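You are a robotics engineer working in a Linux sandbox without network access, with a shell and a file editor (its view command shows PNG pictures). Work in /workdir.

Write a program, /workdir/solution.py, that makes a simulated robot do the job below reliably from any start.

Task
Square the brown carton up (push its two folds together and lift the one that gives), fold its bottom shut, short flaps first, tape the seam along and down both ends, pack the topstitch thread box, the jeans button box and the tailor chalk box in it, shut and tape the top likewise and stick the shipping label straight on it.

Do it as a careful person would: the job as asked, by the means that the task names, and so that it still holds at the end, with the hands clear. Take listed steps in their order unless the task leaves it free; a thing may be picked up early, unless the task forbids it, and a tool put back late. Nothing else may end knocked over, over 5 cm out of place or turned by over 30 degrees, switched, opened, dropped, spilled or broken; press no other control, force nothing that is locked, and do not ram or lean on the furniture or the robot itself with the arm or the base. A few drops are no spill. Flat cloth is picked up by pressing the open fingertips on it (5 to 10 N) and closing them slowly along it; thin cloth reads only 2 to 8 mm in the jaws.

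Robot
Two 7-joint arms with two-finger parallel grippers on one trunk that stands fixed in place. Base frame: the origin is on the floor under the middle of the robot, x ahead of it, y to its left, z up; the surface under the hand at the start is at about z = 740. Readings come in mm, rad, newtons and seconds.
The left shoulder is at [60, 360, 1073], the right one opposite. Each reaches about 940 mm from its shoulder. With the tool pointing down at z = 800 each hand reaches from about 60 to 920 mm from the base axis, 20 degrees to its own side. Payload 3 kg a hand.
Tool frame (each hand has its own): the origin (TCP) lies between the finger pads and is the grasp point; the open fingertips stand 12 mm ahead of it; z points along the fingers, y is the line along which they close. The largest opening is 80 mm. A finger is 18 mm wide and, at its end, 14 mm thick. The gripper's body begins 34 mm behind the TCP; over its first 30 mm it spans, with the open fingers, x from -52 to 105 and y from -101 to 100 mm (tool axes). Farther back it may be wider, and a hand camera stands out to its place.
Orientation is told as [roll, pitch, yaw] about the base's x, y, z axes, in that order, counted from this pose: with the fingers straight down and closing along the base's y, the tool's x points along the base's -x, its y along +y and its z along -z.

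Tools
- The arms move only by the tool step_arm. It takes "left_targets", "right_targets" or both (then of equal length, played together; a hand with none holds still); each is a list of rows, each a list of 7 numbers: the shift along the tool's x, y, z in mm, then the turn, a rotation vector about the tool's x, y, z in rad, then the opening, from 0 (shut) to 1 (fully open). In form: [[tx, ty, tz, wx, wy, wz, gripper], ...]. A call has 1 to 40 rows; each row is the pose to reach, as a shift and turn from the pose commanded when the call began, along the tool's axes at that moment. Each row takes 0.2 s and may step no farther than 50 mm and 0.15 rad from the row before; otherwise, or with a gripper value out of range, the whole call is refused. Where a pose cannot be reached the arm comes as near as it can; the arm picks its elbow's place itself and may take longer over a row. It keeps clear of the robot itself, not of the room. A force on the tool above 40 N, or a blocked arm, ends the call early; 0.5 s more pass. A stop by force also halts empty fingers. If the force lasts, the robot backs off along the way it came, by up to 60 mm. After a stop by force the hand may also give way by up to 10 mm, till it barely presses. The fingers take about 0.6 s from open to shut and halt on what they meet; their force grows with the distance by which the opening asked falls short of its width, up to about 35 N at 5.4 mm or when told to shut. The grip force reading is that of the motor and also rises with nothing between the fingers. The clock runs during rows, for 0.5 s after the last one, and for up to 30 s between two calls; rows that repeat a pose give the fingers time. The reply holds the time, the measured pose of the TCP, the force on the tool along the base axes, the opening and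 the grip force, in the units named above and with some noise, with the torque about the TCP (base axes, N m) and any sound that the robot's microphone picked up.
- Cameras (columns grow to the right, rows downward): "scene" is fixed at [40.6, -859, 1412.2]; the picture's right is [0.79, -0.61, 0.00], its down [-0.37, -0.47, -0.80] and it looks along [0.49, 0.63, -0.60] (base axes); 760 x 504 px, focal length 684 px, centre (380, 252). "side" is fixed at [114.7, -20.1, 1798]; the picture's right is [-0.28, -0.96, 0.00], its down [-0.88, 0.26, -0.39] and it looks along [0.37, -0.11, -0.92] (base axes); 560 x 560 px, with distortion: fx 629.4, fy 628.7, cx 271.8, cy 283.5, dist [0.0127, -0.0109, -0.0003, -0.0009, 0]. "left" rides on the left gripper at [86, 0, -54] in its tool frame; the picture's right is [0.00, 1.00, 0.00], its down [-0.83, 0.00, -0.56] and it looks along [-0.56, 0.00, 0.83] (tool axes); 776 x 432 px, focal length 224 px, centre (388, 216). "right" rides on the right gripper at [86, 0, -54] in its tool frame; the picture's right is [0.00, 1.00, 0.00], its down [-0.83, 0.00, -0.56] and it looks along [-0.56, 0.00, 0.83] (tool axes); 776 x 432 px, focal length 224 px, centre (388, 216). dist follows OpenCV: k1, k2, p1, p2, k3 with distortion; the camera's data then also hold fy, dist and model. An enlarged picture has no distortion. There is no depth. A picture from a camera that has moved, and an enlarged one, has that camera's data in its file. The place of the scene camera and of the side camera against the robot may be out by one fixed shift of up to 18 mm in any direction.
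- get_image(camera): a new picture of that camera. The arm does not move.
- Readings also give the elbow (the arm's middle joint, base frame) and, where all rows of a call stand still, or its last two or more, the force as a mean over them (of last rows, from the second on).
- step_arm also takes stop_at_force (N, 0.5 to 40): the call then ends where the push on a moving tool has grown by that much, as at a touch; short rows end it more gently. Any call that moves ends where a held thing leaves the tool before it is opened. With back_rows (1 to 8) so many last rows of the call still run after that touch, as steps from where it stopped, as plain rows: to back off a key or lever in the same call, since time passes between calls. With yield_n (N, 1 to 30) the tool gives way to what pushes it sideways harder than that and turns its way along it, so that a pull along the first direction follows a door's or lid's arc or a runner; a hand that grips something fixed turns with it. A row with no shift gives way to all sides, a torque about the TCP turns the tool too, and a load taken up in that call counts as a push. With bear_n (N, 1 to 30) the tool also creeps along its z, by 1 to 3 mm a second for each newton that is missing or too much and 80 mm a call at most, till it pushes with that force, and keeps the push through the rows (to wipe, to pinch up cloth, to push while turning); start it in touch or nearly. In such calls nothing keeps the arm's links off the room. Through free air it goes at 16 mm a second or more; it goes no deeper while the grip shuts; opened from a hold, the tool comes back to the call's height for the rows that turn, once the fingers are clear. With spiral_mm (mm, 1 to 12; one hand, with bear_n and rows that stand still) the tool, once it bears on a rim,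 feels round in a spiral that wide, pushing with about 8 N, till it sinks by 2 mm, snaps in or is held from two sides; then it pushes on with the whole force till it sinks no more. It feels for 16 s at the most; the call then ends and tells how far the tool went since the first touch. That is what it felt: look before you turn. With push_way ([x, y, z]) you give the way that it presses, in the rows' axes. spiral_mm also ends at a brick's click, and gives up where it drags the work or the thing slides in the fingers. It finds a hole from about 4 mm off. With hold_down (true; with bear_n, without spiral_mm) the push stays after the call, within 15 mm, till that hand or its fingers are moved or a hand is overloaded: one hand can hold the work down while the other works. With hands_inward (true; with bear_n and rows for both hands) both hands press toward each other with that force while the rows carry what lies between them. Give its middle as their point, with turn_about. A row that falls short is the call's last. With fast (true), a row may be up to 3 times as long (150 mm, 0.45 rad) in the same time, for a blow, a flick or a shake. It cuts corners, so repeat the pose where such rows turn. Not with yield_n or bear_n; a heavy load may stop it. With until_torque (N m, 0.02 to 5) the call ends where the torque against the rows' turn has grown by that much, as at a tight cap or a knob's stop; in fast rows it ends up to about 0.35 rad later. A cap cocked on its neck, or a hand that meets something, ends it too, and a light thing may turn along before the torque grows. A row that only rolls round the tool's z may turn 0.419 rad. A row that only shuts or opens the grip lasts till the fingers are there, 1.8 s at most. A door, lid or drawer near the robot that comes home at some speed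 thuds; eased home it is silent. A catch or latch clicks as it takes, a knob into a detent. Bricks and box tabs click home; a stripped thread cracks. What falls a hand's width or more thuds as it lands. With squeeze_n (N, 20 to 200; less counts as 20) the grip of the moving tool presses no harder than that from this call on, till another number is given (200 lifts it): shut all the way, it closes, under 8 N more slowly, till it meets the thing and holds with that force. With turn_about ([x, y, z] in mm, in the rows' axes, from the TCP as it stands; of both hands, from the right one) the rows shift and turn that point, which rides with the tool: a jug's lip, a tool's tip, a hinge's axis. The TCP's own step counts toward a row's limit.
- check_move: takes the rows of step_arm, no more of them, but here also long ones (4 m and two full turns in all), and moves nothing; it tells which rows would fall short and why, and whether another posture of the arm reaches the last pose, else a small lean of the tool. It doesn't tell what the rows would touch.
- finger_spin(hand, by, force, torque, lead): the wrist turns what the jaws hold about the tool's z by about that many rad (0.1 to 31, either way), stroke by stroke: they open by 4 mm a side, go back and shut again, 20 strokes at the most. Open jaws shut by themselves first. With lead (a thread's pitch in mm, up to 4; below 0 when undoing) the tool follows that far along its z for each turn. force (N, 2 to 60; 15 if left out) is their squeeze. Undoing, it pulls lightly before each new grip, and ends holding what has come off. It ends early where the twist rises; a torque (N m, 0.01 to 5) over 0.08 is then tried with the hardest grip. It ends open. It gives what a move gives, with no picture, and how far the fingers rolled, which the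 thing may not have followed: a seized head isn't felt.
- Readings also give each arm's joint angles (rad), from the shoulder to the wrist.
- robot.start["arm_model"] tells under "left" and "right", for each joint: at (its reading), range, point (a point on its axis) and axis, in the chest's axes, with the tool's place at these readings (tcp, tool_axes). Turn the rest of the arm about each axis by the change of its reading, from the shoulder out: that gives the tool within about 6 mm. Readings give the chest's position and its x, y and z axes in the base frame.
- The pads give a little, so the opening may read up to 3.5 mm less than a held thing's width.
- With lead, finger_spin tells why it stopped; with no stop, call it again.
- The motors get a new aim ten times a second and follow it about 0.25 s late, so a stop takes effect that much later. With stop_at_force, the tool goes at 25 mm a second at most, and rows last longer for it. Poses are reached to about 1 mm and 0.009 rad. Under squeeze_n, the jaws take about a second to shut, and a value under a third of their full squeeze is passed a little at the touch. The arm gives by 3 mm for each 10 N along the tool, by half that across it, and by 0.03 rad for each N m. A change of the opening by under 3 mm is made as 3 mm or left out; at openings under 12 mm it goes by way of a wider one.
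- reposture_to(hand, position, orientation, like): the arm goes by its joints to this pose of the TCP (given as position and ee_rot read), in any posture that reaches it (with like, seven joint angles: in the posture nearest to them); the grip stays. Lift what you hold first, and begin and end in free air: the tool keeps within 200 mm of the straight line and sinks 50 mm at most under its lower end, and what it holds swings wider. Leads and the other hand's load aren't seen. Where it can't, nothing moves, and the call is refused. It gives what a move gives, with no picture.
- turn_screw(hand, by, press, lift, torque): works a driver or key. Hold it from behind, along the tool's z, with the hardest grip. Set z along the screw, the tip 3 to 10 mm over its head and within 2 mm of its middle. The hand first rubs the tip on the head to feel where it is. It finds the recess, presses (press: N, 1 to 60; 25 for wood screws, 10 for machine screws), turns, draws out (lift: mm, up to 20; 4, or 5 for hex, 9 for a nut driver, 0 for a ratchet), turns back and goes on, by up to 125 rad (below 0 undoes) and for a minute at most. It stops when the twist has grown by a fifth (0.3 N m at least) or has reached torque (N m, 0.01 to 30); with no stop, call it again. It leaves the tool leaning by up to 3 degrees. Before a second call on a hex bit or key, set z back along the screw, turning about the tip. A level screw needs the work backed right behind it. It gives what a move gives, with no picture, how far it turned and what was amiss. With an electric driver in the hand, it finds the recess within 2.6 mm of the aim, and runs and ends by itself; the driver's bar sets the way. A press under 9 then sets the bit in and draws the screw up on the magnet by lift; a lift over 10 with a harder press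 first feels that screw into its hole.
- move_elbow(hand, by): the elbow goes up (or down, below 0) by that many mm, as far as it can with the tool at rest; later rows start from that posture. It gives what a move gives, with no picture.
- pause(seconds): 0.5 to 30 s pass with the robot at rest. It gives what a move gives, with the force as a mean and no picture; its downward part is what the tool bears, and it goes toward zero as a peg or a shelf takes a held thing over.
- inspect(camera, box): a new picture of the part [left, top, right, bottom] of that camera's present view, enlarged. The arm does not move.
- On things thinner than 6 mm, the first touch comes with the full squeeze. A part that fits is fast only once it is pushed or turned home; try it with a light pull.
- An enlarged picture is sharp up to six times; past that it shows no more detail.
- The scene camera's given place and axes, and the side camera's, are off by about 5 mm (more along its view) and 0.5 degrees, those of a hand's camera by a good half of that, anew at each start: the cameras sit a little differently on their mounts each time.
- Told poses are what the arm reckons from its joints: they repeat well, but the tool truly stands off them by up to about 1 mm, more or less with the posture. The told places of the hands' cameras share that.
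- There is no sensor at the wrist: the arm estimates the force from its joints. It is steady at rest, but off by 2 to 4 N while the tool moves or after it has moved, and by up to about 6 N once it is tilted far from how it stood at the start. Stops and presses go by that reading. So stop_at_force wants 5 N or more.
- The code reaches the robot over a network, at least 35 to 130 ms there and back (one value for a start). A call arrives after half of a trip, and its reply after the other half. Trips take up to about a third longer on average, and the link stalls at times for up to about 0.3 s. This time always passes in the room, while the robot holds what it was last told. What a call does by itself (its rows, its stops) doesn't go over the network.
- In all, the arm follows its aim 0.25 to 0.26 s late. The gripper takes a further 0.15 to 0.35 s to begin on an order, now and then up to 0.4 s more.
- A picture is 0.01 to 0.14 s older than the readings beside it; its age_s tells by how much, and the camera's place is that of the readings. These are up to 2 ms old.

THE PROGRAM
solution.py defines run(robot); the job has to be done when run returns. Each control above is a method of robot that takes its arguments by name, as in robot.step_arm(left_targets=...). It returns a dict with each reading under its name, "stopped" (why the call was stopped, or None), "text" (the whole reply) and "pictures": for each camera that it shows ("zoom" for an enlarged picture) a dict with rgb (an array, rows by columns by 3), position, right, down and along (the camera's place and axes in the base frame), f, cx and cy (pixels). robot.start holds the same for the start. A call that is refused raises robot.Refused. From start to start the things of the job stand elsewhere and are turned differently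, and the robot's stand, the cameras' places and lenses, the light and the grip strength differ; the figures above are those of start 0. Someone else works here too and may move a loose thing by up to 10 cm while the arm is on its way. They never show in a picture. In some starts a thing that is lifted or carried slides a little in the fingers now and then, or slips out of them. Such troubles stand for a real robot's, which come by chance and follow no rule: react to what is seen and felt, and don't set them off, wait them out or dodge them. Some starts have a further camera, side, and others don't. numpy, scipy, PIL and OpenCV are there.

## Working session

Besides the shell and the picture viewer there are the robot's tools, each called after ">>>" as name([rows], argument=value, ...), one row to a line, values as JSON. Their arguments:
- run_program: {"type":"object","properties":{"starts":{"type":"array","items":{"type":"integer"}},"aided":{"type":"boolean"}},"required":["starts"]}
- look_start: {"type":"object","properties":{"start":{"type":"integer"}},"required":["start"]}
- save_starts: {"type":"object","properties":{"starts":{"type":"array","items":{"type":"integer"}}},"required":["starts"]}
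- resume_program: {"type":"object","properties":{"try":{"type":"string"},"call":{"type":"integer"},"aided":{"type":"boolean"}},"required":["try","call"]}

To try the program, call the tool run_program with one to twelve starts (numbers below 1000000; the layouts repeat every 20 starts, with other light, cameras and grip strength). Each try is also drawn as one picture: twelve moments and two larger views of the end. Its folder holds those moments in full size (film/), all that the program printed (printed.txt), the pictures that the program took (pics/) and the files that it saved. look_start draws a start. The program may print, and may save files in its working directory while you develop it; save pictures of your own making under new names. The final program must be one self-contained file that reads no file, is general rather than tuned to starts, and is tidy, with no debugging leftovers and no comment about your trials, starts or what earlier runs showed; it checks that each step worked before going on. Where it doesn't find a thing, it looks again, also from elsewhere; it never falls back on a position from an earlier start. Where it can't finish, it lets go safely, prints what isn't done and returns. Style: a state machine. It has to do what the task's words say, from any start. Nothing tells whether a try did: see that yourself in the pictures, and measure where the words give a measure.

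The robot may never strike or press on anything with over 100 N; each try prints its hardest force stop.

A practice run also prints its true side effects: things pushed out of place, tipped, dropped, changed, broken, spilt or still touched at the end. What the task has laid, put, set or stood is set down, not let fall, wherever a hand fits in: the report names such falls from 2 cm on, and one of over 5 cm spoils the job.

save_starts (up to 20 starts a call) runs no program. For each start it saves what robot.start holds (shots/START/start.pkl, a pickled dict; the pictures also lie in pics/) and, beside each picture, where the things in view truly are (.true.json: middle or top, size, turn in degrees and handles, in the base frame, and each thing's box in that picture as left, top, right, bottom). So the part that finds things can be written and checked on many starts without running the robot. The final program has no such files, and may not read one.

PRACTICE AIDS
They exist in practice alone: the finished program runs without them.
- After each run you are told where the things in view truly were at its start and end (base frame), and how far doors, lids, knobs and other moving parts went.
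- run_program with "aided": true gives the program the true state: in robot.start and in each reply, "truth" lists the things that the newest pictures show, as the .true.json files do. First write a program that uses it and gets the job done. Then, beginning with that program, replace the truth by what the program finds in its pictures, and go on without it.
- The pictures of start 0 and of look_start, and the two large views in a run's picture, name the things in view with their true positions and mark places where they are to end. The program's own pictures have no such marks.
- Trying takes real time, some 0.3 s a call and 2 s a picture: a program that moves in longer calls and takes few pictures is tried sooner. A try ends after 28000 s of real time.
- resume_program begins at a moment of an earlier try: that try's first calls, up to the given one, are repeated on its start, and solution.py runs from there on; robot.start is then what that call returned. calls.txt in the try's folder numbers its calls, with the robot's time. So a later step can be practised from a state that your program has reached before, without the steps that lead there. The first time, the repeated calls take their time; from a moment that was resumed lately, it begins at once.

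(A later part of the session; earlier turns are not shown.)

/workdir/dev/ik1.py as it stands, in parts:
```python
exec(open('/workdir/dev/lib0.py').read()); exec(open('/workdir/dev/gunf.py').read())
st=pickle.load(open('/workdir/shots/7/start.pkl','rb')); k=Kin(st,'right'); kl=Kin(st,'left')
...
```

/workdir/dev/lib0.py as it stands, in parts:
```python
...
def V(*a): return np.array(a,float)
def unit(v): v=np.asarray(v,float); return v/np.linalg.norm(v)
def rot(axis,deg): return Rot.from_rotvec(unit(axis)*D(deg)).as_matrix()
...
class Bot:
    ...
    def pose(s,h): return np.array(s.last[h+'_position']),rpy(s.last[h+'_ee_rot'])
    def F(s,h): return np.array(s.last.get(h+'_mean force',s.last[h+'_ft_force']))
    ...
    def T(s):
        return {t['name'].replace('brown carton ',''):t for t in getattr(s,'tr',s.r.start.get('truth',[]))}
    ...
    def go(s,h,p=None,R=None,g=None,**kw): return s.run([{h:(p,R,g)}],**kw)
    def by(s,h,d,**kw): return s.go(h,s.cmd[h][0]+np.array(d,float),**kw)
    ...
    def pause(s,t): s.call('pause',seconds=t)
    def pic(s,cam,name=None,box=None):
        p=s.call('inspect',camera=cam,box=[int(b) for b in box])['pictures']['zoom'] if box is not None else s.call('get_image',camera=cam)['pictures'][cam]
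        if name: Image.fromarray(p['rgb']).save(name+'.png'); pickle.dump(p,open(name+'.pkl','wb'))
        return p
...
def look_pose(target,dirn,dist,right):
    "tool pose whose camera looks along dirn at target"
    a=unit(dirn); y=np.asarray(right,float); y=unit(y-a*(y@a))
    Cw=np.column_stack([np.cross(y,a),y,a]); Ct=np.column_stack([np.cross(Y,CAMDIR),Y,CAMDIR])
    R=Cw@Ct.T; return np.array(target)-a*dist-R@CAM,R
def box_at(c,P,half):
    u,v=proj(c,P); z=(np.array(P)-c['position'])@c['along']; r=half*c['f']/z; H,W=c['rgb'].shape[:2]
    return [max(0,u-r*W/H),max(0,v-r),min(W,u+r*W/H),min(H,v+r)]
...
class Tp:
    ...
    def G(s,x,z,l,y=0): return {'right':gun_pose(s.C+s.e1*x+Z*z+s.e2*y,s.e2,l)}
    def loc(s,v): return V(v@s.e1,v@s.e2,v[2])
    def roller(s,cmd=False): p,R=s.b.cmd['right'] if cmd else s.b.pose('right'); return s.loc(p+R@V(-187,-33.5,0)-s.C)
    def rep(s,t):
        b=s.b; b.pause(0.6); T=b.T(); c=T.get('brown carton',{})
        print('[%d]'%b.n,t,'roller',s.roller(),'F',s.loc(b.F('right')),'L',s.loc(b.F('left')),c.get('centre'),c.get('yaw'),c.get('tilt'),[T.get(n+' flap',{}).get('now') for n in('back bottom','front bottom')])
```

View /workdir/v/a.png

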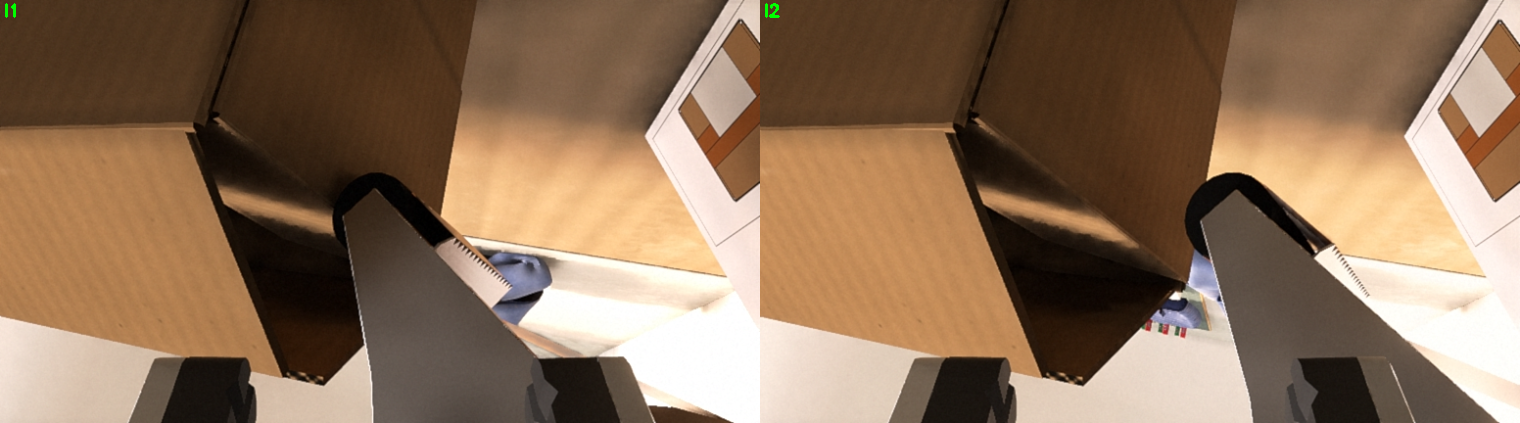

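```bash
cd /workdir; cat > dev/e19.py <<'E'
def run(robot):
    b=Bot(robot); t=Tp(b,V(477,-259,919)); C,e1,e2=t.C,t.e1,t.e2
    b.by('left',-e1*25+Z*2,v=5); b.by('left',-Z*9); t.rep('press')
    b.run([t.G(128,-55,-10)],v=5); t.rep('low')
    for x in (122,119): b.run([t.G(x,-55,-10)],v=2); t.rep('push')
    for z in (-40,-20,-5): b.run([t.G(119,z,-10)],v=4); t.rep('up')
    for x,z in ((119,3),(116,8),(110,11),(100,12),(85,12),(60,12),(30,12)): b.run([t.G(x,z,-10)],v=3); t.rep('go')
    c=b.pic('scene','s0'); b.pic('scene','s1',box_at(c,C+e1*80,80)); c=b.pic('side','d0'); b.pic('side','d1',box_at(c,C+e1*80,80))
E
dev/mk e19.py
```

```text
(no output)
```

>>> resume_program(try="025_start7", call=168, aided=true)

```text
start 7: the program ran to its end; ended at 346 s after 33 calls; force stops 0; side effects: kit carton back bottom is still touched; kit carton front bottom is still touched; kit gun is still touched; picture: runs/028_start7/film.png
truly, at the start (base frame, mm): brown carton middle [485.0, -200.0, 742.0], turned -90.0 degrees; topstitch thread box middle [515.0, 164.0, 757.0], turned 78.0 degrees; brown carton inside top [440.0, -200.0, 818.0], turned -90.0 degrees; jeans button box middle [348.0, -5.0, 755.0], turned -48.0 degrees; tailor chalk box middle [327.0, 236.0, 752.0], turned 91.0 degrees; shipping label middle [595.0, 80.0, 815.0], turned -90.0 degrees; label feeder middle [621.0, 80.0, 777.0], turned -90.0 degrees; brown carton back top flap middle [574.0, -350.0, 751.0], turned to 0.0 degrees (shut 90.0, open 0.0); brown carton front top flap middle [574.0, -200.0, 742.0], turned to 0.0 degrees (shut 90.0, open 0.0); brown carton left top flap middle [570.0, -165.0, 748.0], turned to 0.0 degrees (shut 90.0, open 0.0); brown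 carton back wall middle [485.0, -350.0, 751.0], turned to 178.0 degrees (shut 90.0, open 0.0); carton leaflet middle [814.0, -250.0, 873.0], turned -90.0 degrees; brown carton right top flap middle [570.0, -385.0, 744.0], turned to -0.0 degrees (shut 90.0, open 0.0); brown carton left wall middle [485.0, -165.0, 748.0], turned to 2.0 degrees (shut 90.0, open 0.0); brown carton right wall middle [485.0, -385.0, 744.0], turned to 2.0 degrees (shut 90.0, open 0.0); brown carton back bottom flap middle [396.0, -350.0, 751.0], turned to 0.0 degrees (shut 90.0, open 0.0)
truly, at the end (base frame, mm): brown carton middle [482.0, -342.0, 880.0], turned 20.0 degrees; topstitch thread box middle [515.0, 164.0, 757.0], turned 78.0 degrees; brown carton inside top [449.0, -272.0, 924.0], turned 20.0 degrees; jeans button box middle [348.0, -5.0, 755.0], turned -48.0 degrees; tailor chalk box middle [327.0, 236.0, 752.0], turned 91.0 degrees; shipping label middle [595.0, 88.0, 815.0], turned -93.0 degrees; brown carton left bottom flap middle [384.0, -297.0, 909.0], turned to 100.7 degrees (shut 90.0, open 0.0); brown carton front bottom flap middle [462.0, -308.0, 930.0], turned to 90.6 degrees (shut 90.0, open 0.0); brown carton left wall middle [354.0, -306.0, 864.0], turned to 87.4 degrees (shut 90.0, open 0.0); red tape gun middle [595.0, -216.0, 1064.0], turned 18.0 degrees; brown carton back bottom flap middle [441.0, -234.0, 930.0], turned to 90.6 degrees (shut 90.0, open 0.0); brown carton back wall middle [435.0, -195.0, 880.0], turned to 92.6 degrees (shut 90.0, open 0.0); brown carton right bottom flap middle [521.0, -244.0, 931.0], turned to 99.6 degrees (shut 90.0, open 0.0); brown carton left top flap middle [366.0, -303.0, 780.0], turned to 0.0 degrees (shut 90.0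, open 0.0); brown carton front top flap middle [493.0, -336.0, 792.0], turned to 3.6 degrees (shut 90.0, open 0.0); brown carton back top flap middle [447.0, -190.0, 792.0], turned to -1.7 degrees (shut 90.0, open 0.0)
truly, parts that move: brown carton back top flap turns from 90 (shut) to 0 (open) degrees: 0 at the start, -1.7 to 1 on the way, -1.7 at the end; brown carton front top flap turns from 90 (shut) to 0 (open) degrees: 0 at the start, 0 to 3.6 on the way, 3.6 at the end; brown carton left top flap turns from 90 (shut) to 0 (open) degrees: 0 at the start, 0 to 0 on the way, 0 at the end; brown carton back wall turns from 90 (shut) to 0 (open) degrees: 178 at the start, 92.5 to 178 on the way, 92.6 at the end; brown carton right top flap turns from 90 (shut) to 0 (open) degrees: -0 at the start, -0 to -0 on the way, -0 at the end; brown carton left wall turns from 90 (shut) to 0 (open) degrees: 2 at the start, 2 to 87.5 on the way, 87.4 at the end; brown carton right wall turns from 90 (shut) to 0 (open) degrees: 2 at the start, 2 to 87.4 on the way, 87.4 at the end; brown carton back bottom flap turns from 90 (shut) to 0 (open) degrees: 0 at the start, 0 to 90.6 on the way, 90.6 at the end
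[3] press roller [122.2   0.9 -49.8] F [ 0.1  2.9 -5.4] L [ 4.2  3.1 19.1] [484.0, -340.0, 879.0] 20.0 90 [90.6, 90.6]
[5] low roller [126.6   0.  -53.7] F [-0.5  2.8 -5.5] L [ 4.   2.8 19.6] [484.0, -340.0, 879.0] 20.0 90 [90.6, 90.6]
[7] push roller [120.5   0.4 -54.2] F [ 1.3  2.6 -6.5] L [ 3.6  2.  19. ] [484.0, -340.0, 879.0] 20.0 90 [90.6, 90.6]
[9] push roller [117.    0.2 -53.7] F [ 1.8  2.4 -7.5] L [ 3.6  1.9 19. ] [484.0, -340.0, 879.0] 20.0 90 [90.6, 90.6]
[11] up roller [117.4   0.4 -39. ] F [ 0.8  2.  -8.4] L [ 3.6  1.9 18.9] [484.0, -341.0, 879.0] 20.0 90 [90.6, 90.6]
[13] up roller [117.6  -0.1 -18.9] F [ 0.9  2.7 -6.2] L [ 3.5  2.1 19.4] [484.0, -341.0, 879.0] 20.0 90 [90.6, 90.6]
[15] up roller [117.9   0.4  -3.9] F [ 0.7  1.8 -8.2] L [ 3.5  2.1 19.4] [484.0, -341.0, 879.0] 20.0 90 [90.6, 90.6]
[17] go roller [118.4   0.2   4. ] F [ 0.3  2.9 -8. ] L [ 3.5  2.  19.4] [484.0, -341.0, 879.0] 20.0 90 [90.6, 90.6]
[19] go roller [115.4   0.3   8.8] F [ 1.6  2.6 -7. ] L [ 3.5  1.8 19.4] [484.0, -341.0, 879.0] 20.0 90 [90.6, 90.6]
[21] go roller [108.8  -0.1  11.8] F [ 0.7  2.9 -6.3] L [ 3.5  1.9 19.3] [484.0, -341.0, 879.0] 20.0 90 [90.6, 90.6]
[23] go roller [102.2   0.7  12.8] F [ 4.8  2.5 -5.5] L [ 0.1  3.  20.2] [483.0, -341.0, 879.0] 20.0 90 [90.6, 90.6]
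  [24] ['heard: rip']
[25] go roller [91.6  1.  13.2] F [ 8.2  1.3 -4.3] L [-2.1  2.9 20.1] [482.0, -342.0, 880.0] 20.0 90 [90.6, 90.6]
[27] go roller [68.3  1.1 13.1] F [ 9.6  1.5 -4.9] L [-2.8  2.9 20.3] [482.0, -342.0, 880.0] 20.0 90 [90.6, 90.6]
[29] go roller [41.   0.6 12.8] F [11.1  1.7 -5. ] L [-3.6  2.8 19.9] [482.0, -342.0, 880.0] 20.0 90 [90.6, 90.6]
```

```bash
cd /workdir; dev/mont -c 2 -w 600 s1 d1 abort
```

```text
/workdir/runs/028_start7 2
```

View /workdir/v/a.png

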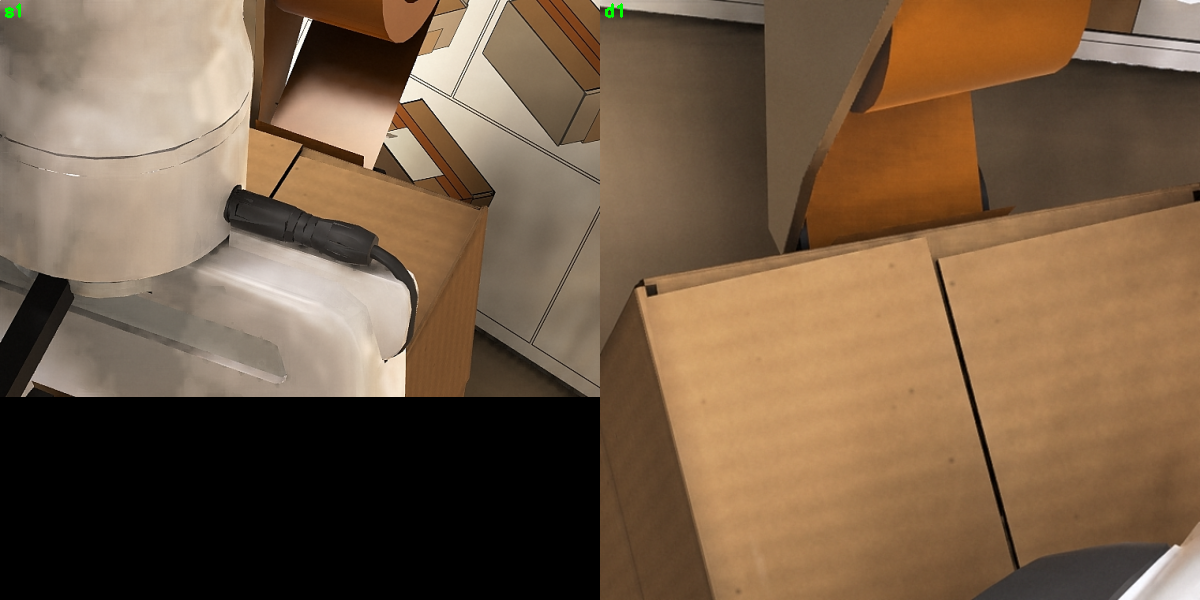

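```bash
cd /workdir
python3 - <<'E'
s=open('dev/lib0.py').read()
s=s.replace("""        print('[%d]'%b.n,t,'roller',s.roller(),'F',s.loc(b.F('right')),'L',s.loc(b.F('left')),c.get('centre'),c.get('yaw'),c.get('tilt'),[T""",
"""        G=T.get('red tape gun'); tr=''
        if G:
            ax=b.pose('right')[1][:,2]; d=np.array(G['centre'])-G['handles'][0]; d=unit(d-ax*(d@ax)); a=rot(ax,10.8)@d; n=np.cross(-ax,a)
            tr=s.loc(np.array(G['centre'])+139*a-49*n-s.C)
        print('[%d]'%b.n,t,'roller',s.roller(),'true',tr,'F',s.loc(b.F('right'))-getattr(s,'F0',0),'w %.1f'%b.last['right_grip_width'],'L',s.loc(b.F('left')),c.get('centre'),[T""")
open('dev/lib0.py','w').write(s)
E
cat > dev/e20.py <<'E'
def run(robot):
    b=Bot(robot); t=Tp(b,V(476,-259,919)); C,e1,e2=t.C,t.e1,t.e2; L=-20
    b.by('left',-Z*8); b.run([t.G(145,-55,L)],v=20,w=0.08); b.pause(1); t.F0=t.loc(b.F('right')); t.rep('ready')
    for x in (128,124,120,116,112,108): b.run([t.G(x,-55,L)],v=2); t.rep('push')
    for z in (-45,-30,-15,-5): b.run([t.G(108,z,L)],v=3); t.rep('up')
    b.run([t.G(124,-5,L)],v=3); t.rep('ease')
    b.by('left',Z*40,v=10); t.rep('left off'); b.by('left',e2*170+Z*80)
    p,R=look_pose(C+e1*112-Z*20,-e2*0.8-Z*0.35-e1*0.5,240,e1); b.go('left',p+Z*80,R); b.go('left',p); c=b.pic('left','l0'); b.pic('left','l1',box_at(c,C+e1*112-Z*20,70))
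    b.by('right',e1*20+Z*20,v=4); t.rep('away'); b.pic('left','l2',box_at(c,C+e1*112-Z*20,70))
E
dev/mk e20.py
```

```text
(no output)
```

>>> resume_program(try="025_start7", call=163, aided=true)

```text
start 7: the program ran to its end; ended at 299 s after 3 calls; force stops 2, the hardest at 43 N; side effects: kit carton back bottom is still touched; kit carton front bottom is still touched; kit gun is still touched; picture: runs/029_start7/film.png
truly, at the start (base frame, mm): brown carton middle [485.0, -200.0, 742.0], turned -90.0 degrees; topstitch thread box middle [515.0, 164.0, 757.0], turned 78.0 degrees; brown carton inside top [440.0, -200.0, 818.0], turned -90.0 degrees; jeans button box middle [348.0, -5.0, 755.0], turned -48.0 degrees; tailor chalk box middle [327.0, 236.0, 752.0], turned 91.0 degrees; shipping label middle [595.0, 80.0, 815.0], turned -90.0 degrees; label feeder middle [621.0, 80.0, 777.0], turned -90.0 degrees; brown carton back top flap middle [574.0, -350.0, 751.0], turned to 0.0 degrees (shut 90.0, open 0.0); brown carton front top flap middle [574.0, -200.0, 742.0], turned to 0.0 degrees (shut 90.0, open 0.0); brown carton left top flap middle [570.0, -165.0, 748.0], turned to 0.0 degrees (shut 90.0, open 0.0); brown carton back wall middle [485.0, -350.0, 751.0], turned to 178.0 degrees (shut 90.0, open 0.0); carton leaflet middle [814.0, -250.0, 873.0], turned -90.0 degrees; brown carton right top flap middle [570.0, -385.0, 744.0], turned to -0.0 degrees (shut 90.0, open 0.0); brown carton left wall middle [485.0, -165.0, 748.0], turned to 2.0 degrees (shut 90.0, open 0.0); brown carton right wall middle [485.0, -385.0, 744.0], turned to 2.0 degrees (shut 90.0, open 0.0); brown carton back bottom flap middle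 [396.0, -350.0, 751.0], turned to 0.0 degrees (shut 90.0, open 0.0)
truly, at the end (base frame, mm): brown carton middle [501.0, -334.0, 866.0], turned 20.0 degrees; topstitch thread box middle [515.0, 164.0, 757.0], turned 78.0 degrees; brown carton inside top [475.0, -262.0, 911.0], turned 20.0 degrees; jeans button box middle [348.0, -5.0, 755.0], turned -48.0 degrees; tailor chalk box middle [327.0, 236.0, 752.0], turned 91.0 degrees; shipping label middle [595.0, 88.0, 815.0], turned -93.0 degrees; brown carton left bottom flap middle [409.0, -287.0, 906.0], turned to 100.7 degrees (shut 90.0, open 0.0); red tape gun middle [677.0, -318.0, 1000.0], turned -68.0 degrees; brown carton front bottom flap middle [488.0, -298.0, 920.0], turned to 86.3 degrees (shut 90.0, open 0.0); brown carton left wall middle [373.0, -299.0, 866.0], turned to 87.4 degrees (shut 90.0, open 0.0); brown carton back bottom flap middle [468.0, -223.0, 919.0], turned to 87.0 degrees (shut 90.0, open 0.0); brown carton back wall middle [455.0, -187.0, 866.0], turned to 92.6 degrees (shut 90.0, open 0.0); brown carton left top flap middle [373.0, -299.0, 782.0], turned to 0.0 degrees (shut 90.0, open 0.0); brown carton front top flap middle [501.0, -332.0, 778.0], turned to 2.4 degrees (shut 90.0, open 0.0); brown carton back top flap middle [455.0, -187.0, 778.0], turned to 0.1 degrees (shut 90.0, open 0.0); carton leaflet middle [814.0, -250.0, 873.0], turned -90.0 degrees
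truly, parts that move: brown carton back top flap turns from 90 (shut) to 0 (open) degrees: 0 at the start, -0.4 to 1.5 on the way, 0.1 at the end; brown carton front top flap turns from 90 (shut) to 0 (open) degrees: 0 at the start, 0 to 2.4 on the way, 2.4 at the end; brown carton left top flap turns from 90 (shut) to 0 (open) degrees: 0 at the start, 0 to 0 on the way, 0 at the end; brown carton back wall turns from 90 (shut) to 0 (open) degrees: 178 at the start, 45 to 178 on the way, 92.6 at the end; brown carton right top flap turns from 90 (shut) to 0 (open) degrees: -0 at the start, -0 to -0 on the way, -0 at the end; brown carton left wall turns from 90 (shut) to 0 (open) degrees: 2 at the start, 2 to 135 on the way, 87.4 at the end; brown carton right wall turns from 90 (shut) to 0 (open) degrees: 2 at the start, 2 to 135 on the way, 87.4 at the end; brown carton back bottom flap turns from 90 (shut) to 0 (open) degrees: 0 at the start, -2.5 to 90.6 on the way, 87 at the end
  [2] ['the right upper arm leant on something, up to 28 N', 'stopped in row 10 (left hand): the force on the tool passed its limit at 43 N (the readings are from after the stop) (hand on the other arm); the comm']
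[2] t=299 ABORT | L [ 414.1 -286.3  934.3] [1.2 3.8 7.8] 48 R [ 657.9 -315.3 1049.1] [ 0.1  2.4 -7.6] 22 | [501.0, -334.0, 866.0] 20.0 90 bbf=87 fbf=86 lbf=101 lw=87 rbf=100
[-1.515, -0.922, 2.304, 1.312, 0.691, 1.197, 1.093] [-0.072, 0.773, -0.237, 1.236, 1.031, 2.196, 0.838]
aborted
```

```bash
cd /workdir; head -3 runs/029*/printed.txt; dev/mont l1 l2 abort
```

```text
  [2] ['the right upper arm leant on something, up to 28 N', 'stopped in row 10 (left hand): the force on the tool passed its limit at 43 N (the readings are from after the stop) (hand on the other arm); the comm']
[2] t=299 ABORT | L [ 414.1 -286.3  934.3] [1.2 3.8 7.8] 48 R [ 657.9 -315.3 1049.1] [ 0.1  2.4 -7.6] 22 | [501.0, -334.0, 866.0] 20.0 90 bbf=87 fbf=86 lbf=101 lw=87 rbf=100
[-1.515, -0.922, 2.304, 1.312, 0.691, 1.197, 1.093] [-0.072, 0.773, -0.237, 1.236, 1.031, 2.196, 0.838]
/workdir/runs/029_start7 1
```

View /workdir/v/a.png

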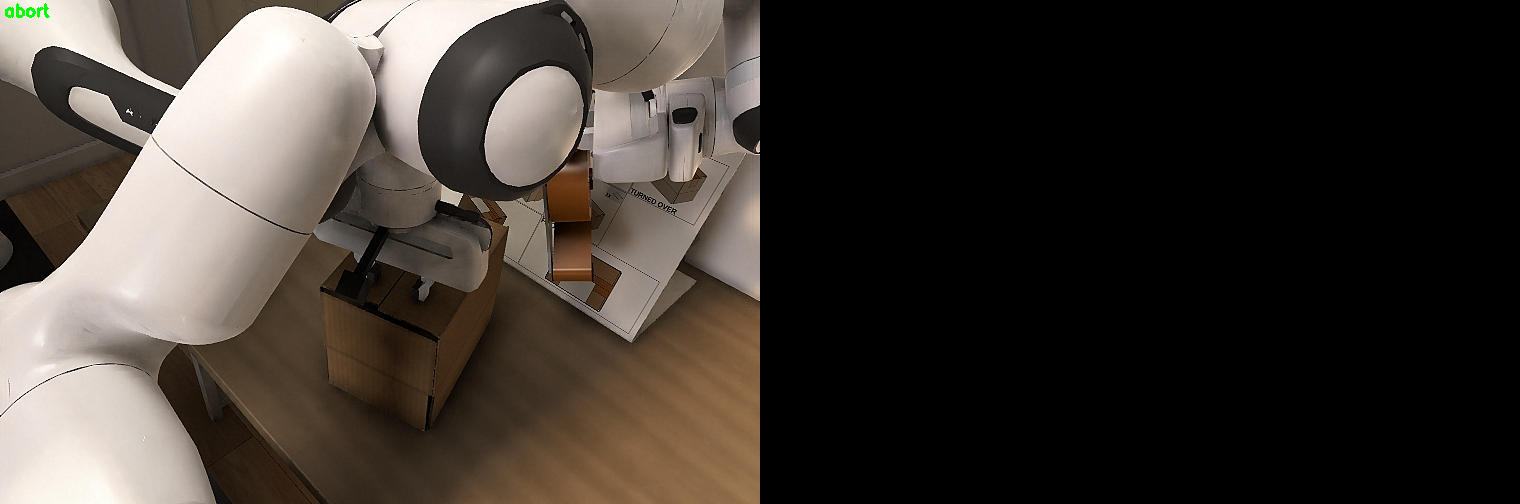

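```bash
cd /workdir; ls; ls dev; cat dev/lib0.py
```

```text
__pycache__
dev
pics
runs
shots
solution.py
start0
v
e1.py
e10.py
e11.py
e12.py
e13.py
e14.py
e15.py
e16.py
e17.py
e18.py
e19.py
e2.py
e20.py
e3.py
e4.py
e5.py
e6.py
e7.py
e8.py
e9.py
flap.py
gunf.py
ik1.py
ik2.py
lib0.py
mk
mont
import numpy as np, cv2, pickle, time
from scipy.spatial.transform import Rotation as Rot
from PIL import Image
np.set_printoptions(precision=1, suppress=True, linewidth=160)
R0=np.diag([-1.,1,-1]); Z=np.array([0,0,1.]); X=np.array([1.,0,0]); Y=np.array([0,1.,0])
D=np.radians
def V(*a): return np.array(a,float)
def unit(v): v=np.asarray(v,float); return v/np.linalg.norm(v)
def rot(axis,deg): return Rot.from_rotvec(unit(axis)*D(deg)).as_matrix()
def rpy(r): return Rot.from_euler('xyz',r).as_matrix()@R0
def to_rpy(R): return Rot.from_matrix(R@R0).as_euler('xyz')
def down(yaw): return rot(Z,yaw)@R0
def frame(z,y):
    z=unit(z); y=np.asarray(y,float); y=unit(y-z*(y@z)); return np.column_stack([np.cross(y,z),y,z])
def rlog(R): return Rot.from_matrix(R).as_rotvec()
def rexp(w): return Rot.from_rotvec(w).as_matrix()
class Abort(Exception): pass
class Bot:
    def __init__(s,robot):
        s.r=robot; s.last=robot.start; s.n=0; s.cmd={}; s.g={}
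        for h in ('left','right'):
            s.sync(h); w=s.last[h+'_grip_width']; s.g[h]=0. if (s.last[h+'_gripper_force']>10 or w<2) else w/80
    def sync(s,h): s.cmd[h]=s.pose(h)
    def pose(s,h): return np.array(s.last[h+'_position']),rpy(s.last[h+'_ee_rot'])
    def F(s,h): return np.array(s.last.get(h+'_mean force',s.last[h+'_ft_force']))
    def call(s,name,**k):
        r=getattr(s.r,name)(**k); s.n+=1
        if 'left_position' in r: s.last=r
        if 'truth' in r: s.tr=r['truth']
        return r
    def T(s):
        return {t['name'].replace('brown carton ',''):t for t in getattr(s,'tr',s.r.start.get('truth',[]))}
    def path(s,ways,v=40,w=0.12):
        "ways: list of {hand:(p,R,g)}; None keeps"
        hs=sorted({h for x in ways for h in x}); cur={h:(*s.cmd[h],s.g[h]) for h in hs}; out=[]
        for x in ways:
            nx={}
            for h in hs:
                t=tuple(x.get(h,()))+(None,)*3
                nx[h]=tuple(cur[h][i] if t[i] is None else t[i] for i in range(3))
            n=max(max(np.linalg.norm(np.array(nx[h][0])-cur[h][0])/v,np.linalg.norm(rlog(cur[h][1].T@nx[h][1]))/w) for h in hs)
            n=max(1,int(np.ceil(n-1e-6)))
            for i in range(1,n+1):
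                a=i/n
                out.append({h:(cur[h][0]+a*(np.array(nx[h][0],float)-cur[h][0]),cur[h][1]@rexp(a*rlog(cur[h][1].T@nx[h][1])),nx[h][2]) for h in hs})
            cur={h:(np.array(nx[h][0],float),nx[h][1],nx[h][2]) for h in hs}
        return out
    def rows(s,pts):
        k={}
        for h in pts[0]:
            p0,Rc=s.cmd[h]
            k[h+'_targets']=[[*map(float,Rc.T@(q[h][0]-p0)),*map(float,rlog(Rc.T@q[h][1])),float(q[h][2])] for q in pts]
        return k
    def run(s,ways,v=40,w=0.12,**kw):
        pts=s.path(ways,v,w)
        while pts:
            n=1
            while n<min(40,len(pts)) and all(np.linalg.norm(rlog(s.cmd[h][1].T@pts[n][h][1]))<2.6 for h in pts[0]): n+=1
            c,pts=pts[:n],pts[n:]
            r=s.call('step_arm',**s.rows(c),**kw)
            for h in c[0]: s.cmd[h]=c[-1][h][:2]; s.g[h]=c[-1][h][2]
            ex=[l for l in r['text'].split('\n') if not l.startswith(('left_','right_','chest','clock','stops so','left joints','right joints'))]
            short='out of reach' in r['text']
            if ex: print('  [%d]'%s.n,[l[:150] for l in ex])
            if (short or (r['stopped'] and not ({'stop_at_force','bear_n'}&set(kw)))) and getattr(s,'strict',True): s.say('ABORT'); print(s.last['left_joint angles'],s.last['right_joint angles']); s.pic('scene','abort'); raise Abort()
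            if r['stopped'] or short or 'bear_n' in kw or 'yield_n' in kw:
                for h in c[0]: s.sync(h)
                if r['stopped'] or short: return r['stopped'] or 'short'
            for h in c[0]:
                e=np.linalg.norm(s.pose(h)[0]-s.cmd[h][0]); ea=np.linalg.norm(rlog(s.pose(h)[1].T@s.cmd[h][1]))
                if e>12 or ea>0.1: print('  [%d] %s off by %.0f mm %.2f rad'%(s.n,h,e,ea))
        return None
    def go(s,h,p=None,R=None,g=None,**kw): return s.run([{h:(p,R,g)}],**kw)
    def by(s,h,d,**kw): return s.go(h,s.cmd[h][0]+np.array(d,float),**kw)
    def grip(s,h,g,**kw): return s.run([{h:(None,None,g)}]*2,**kw)
    def repost(s,h,p,R,like=None):
        k={} if like is None else dict(like=[float(a) for a in like])
        s.call('reposture_to',hand=h,position=[float(a) for a in p],orientation=[float(a) for a in to_rpy(R)],**k); s.sync(h)
    def pause(s,t): s.call('pause',seconds=t)
    def pic(s,cam,name=None,box=None):
        p=s.call('inspect',camera=cam,box=[int(b) for b in box])['pictures']['zoom'] if box is not None else s.call('get_image',camera=cam)['pictures'][cam]
        if name: Image.fromarray(p['rgb']).save(name+'.png'); pickle.dump(p,open(name+'.pkl','wb'))
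        return p
    def say(s,tag=''):
        T=s.T(); a=' '.join('%s=%.0f'%(''.join(w[0] for w in n.split()),t['now']) for n,t in sorted(T.items()) if 'now' in t and (abs(t['now'])>2.5) and n not in('back wall','right wall'))
        c=T.get('brown carton',{})
        print('[%d] t=%.0f %s | L'%(s.n,s.last['clock'],tag),s.pose('left')[0],s.F('left'),'%.0f'%s.last['left_grip_width'],'R',s.pose('right')[0],s.F('right'),'%.0f'%s.last['right_grip_width'],'|',c.get('centre'),c.get('yaw'),c.get('tilt'),a)
def proj(c,P):
    d=np.asarray(P,float)-c['position']; z=d@c['along']
    return np.stack([c['cx']+c['f']*(d@c['right'])/z,c['cy']+c.get('fy',c['f'])*(d@c['down'])/z],-1)
def ray(c,u,v): return np.array(c['along'])+np.array(c['right'])*(u-c['cx'])/c['f']+np.array(c['down'])*(v-c['cy'])/c.get('fy',c['f'])
def onz(c,u,v,z): d=ray(c,u,v); p=np.array(c['position']); return p+d*(z-p[2])/d[2]
CAM=V(86,0,-54); CAMDIR=V(-0.5625,0,0.8268)
def look_pose(target,dirn,dist,right):
    "tool pose whose camera looks along dirn at target"
    a=unit(dirn); y=np.asarray(right,float); y=unit(y-a*(y@a))
    Cw=np.column_stack([np.cross(y,a),y,a]); Ct=np.column_stack([np.cross(Y,CAMDIR),Y,CAMDIR])
    R=Cw@Ct.T; return np.array(target)-a*dist-R@CAM,R
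def box_at(c,P,half):
    u,v=proj(c,P); z=(np.array(P)-c['position'])@c['along']; r=half*c['f']/z; H,W=c['rgb'].shape[:2]
    return [max(0,u-r*W/H),max(0,v-r),min(W,u+r*W/H),min(H,v+r)]
# ---- kinematics
class Kin:
    def __init__(s,start,h):
        m=start['arm_model'][h]; s.at=np.array(m['at']); s.ax=np.array([unit(a) for a in m['axis']]); c=np.array(start['chest position'])
        s.pt=np.array(m['point'])+c; s.tcp=np.array(m['tcp'])+c; s.R=Rot.from_matrix(np.array(m['tool_axes']).T).as_matrix(); s.lo,s.hi=np.array(m['range']).T
        s.K=[np.array([[0,-a[2],a[1]],[a[2],0,-a[0]],[-a[1],a[0],0]]) for a in s.ax]; s.K2=[k@k for k in s.K]
    def fk(s,q):
        R=np.eye(3); t=np.zeros(3); A=[];P=[]
        for i in range(7):
            A.append(R@s.ax[i]); P.append(R@s.pt[i]+t); d=q[i]-s.at[i]
            Ri=np.eye(3)+np.sin(d)*s.K[i]+(1-np.cos(d))*s.K2[i]; t=t+R@(s.pt[i]-Ri@s.pt[i]); R=R@Ri
        return R@s.tcp+t,R@s.R,np.array(A),np.array(P)
    def margin(s,q): return np.minimum(q-s.lo,s.hi-q)
    def ik(s,p,R,q,n=60,null=0.3):
        q=np.array(q,float)
        for it in range(n):
            pc,Rc,A,P=s.fk(q); e=np.r_[(p-pc)/300,rlog(R@Rc.T)]
            J=np.vstack([np.cross(A,pc-P).T/300,A.T]); Ji=J.T@np.linalg.inv(J@J.T+1e-3*np.eye(6))
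            g=np.exp(-(q-s.lo)/0.3)-np.exp(-(s.hi-q)/0.3)
            dq=Ji@e+(null if it<n-5 else 0)*(np.eye(7)-Ji@J)@g
            q=np.clip(q+dq*min(1,0.4/(np.abs(dq).max()+1e-9)),s.lo,s.hi)
            if np.abs(dq).max()<2e-3 and np.linalg.norm(e)<2e-3: break
        return q,np.linalg.norm(e)<6e-3
    def all(s,p,R,n=20):
        rg=np.random.default_rng(0); out=[]
        for i in range(n):
            q,ok=s.ik(p,R,rg.uniform(s.lo,s.hi)*0.6+0.4*s.at,100)
            if ok and all(np.abs(q-o).max()>0.4 for o in out): out.append(q)
        return sorted(out,key=lambda q:-s.margin(q).min())
def sweep(k,poses,q,step=0.25):
    "follow poses by IK; returns ok, least margin, joint, list of q"
    p0,Ra=k.fk(q)[:2]; Q=[]; ok=True; m=(9,0)
    for p,R in poses:
        n=int(max(np.linalg.norm(p-p0)/80,np.linalg.norm(rlog(Ra.T@R))/step))+1
        for a in np.arange(1,n+1)/n:
            q,o=k.ik(p0+a*(p-p0),Ra@rexp(a*rlog(Ra.T@R)),q,30); ok&=o; g=k.margin(q); m=min(m,(round(g.min(),2),g.argmin()+1))
        Q.append(q); p0,Ra=p,R
    return ok,m,Q
def flap_pose(H,out,a,r,R,w=40):
    "TCP so that the inner fingertip lies on the outer face of a flap (hinge H) folded by a"
    d=-out*np.sin(D(a))+Z*np.cos(D(a)); n=out*np.cos(D(a))+Z*np.sin(D(a))
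    y=R[:,1]*-np.sign(R[:,1]@out); e=[y*k+R[:,2]*12 for k in (w,w+14)]
    return H+d*(r-(e[0]+e[1])@d/2)+n*(2-min(k@n for k in e))
def gun_pose(roller,axis,lean,ga=-48):
    "tool pose; axis = tool z; lean>0: handle leans toward travel direction"
    zg=-unit(axis); a0=-Z; n0=np.cross(zg,a0); t=-n0
    a=-(Z*np.cos(D(lean))+t*np.sin(D(lean))); n=np.cross(zg,a)
    return roller+a*(ga-139)+n*(33.5),frame(axis,n)
def gs(b,t):
    G=b.T().get('red tape gun',{}); p,R=b.pose('right'); s=''
    if G: s=(R.T@(np.array(G['centre'])-p),R.T@(np.array(G['handles'][0])-p))
    print('[%d]'%b.n,t,'roller',p+R@V(-187,-33.5,0),'F',b.F('right'),b.last['right_ft_torque'],b.last['right_grip_width'],*s)
def long_pose(H,out,a,r,R):
    d=-out*np.sin(D(a))+Z*np.cos(D(a)); n=out*np.cos(D(a))+Z*np.sin(D(a))
    e=[R[:,0]*k+R[:,2]*12 for k in (-9,9)]
    return H+d*(r-(e[0]+e[1])@d/2)+n*(2-min(k@n for k in e))
class Tp:
    def __init__(s,b,C,yaw=20): s.b=b; s.C=C; s.e1=rot(Z,yaw)@X; s.e2=np.cross(Z,s.e1)
    def G(s,x,z,l,y=0): return {'right':gun_pose(s.C+s.e1*x+Z*z+s.e2*y,s.e2,l)}
    def loc(s,v): return V(v@s.e1,v@s.e2,v[2])
    def roller(s,cmd=False): p,R=s.b.cmd['right'] if cmd else s.b.pose('right'); return s.loc(p+R@V(-187,-33.5,0)-s.C)
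    def rep(s,t):
        b=s.b; b.pause(0.6); T=b.T(); c=T.get('brown carton',{})
        G=T.get('red tape gun'); tr=''
        if G:
            ax=b.pose('right')[1][:,2]; d=np.array(G['centre'])-G['handles'][0]; d=unit(d-ax*(d@ax)); a=rot(ax,10.8)@d; n=np.cross(-ax,a)
            tr=s.loc(np.array(G['centre'])+139*a-49*n-s.C)
        print('[%d]'%b.n,t,'roller',s.roller(),'true',tr,'F',s.loc(b.F('right'))-getattr(s,'F0',0),'w %.1f'%b.last['right_grip_width'],'L',s.loc(b.F('left')),c.get('centre'),[T.get(n+' flap',{}).get('now') for n in('back bottom','front bottom')])
```

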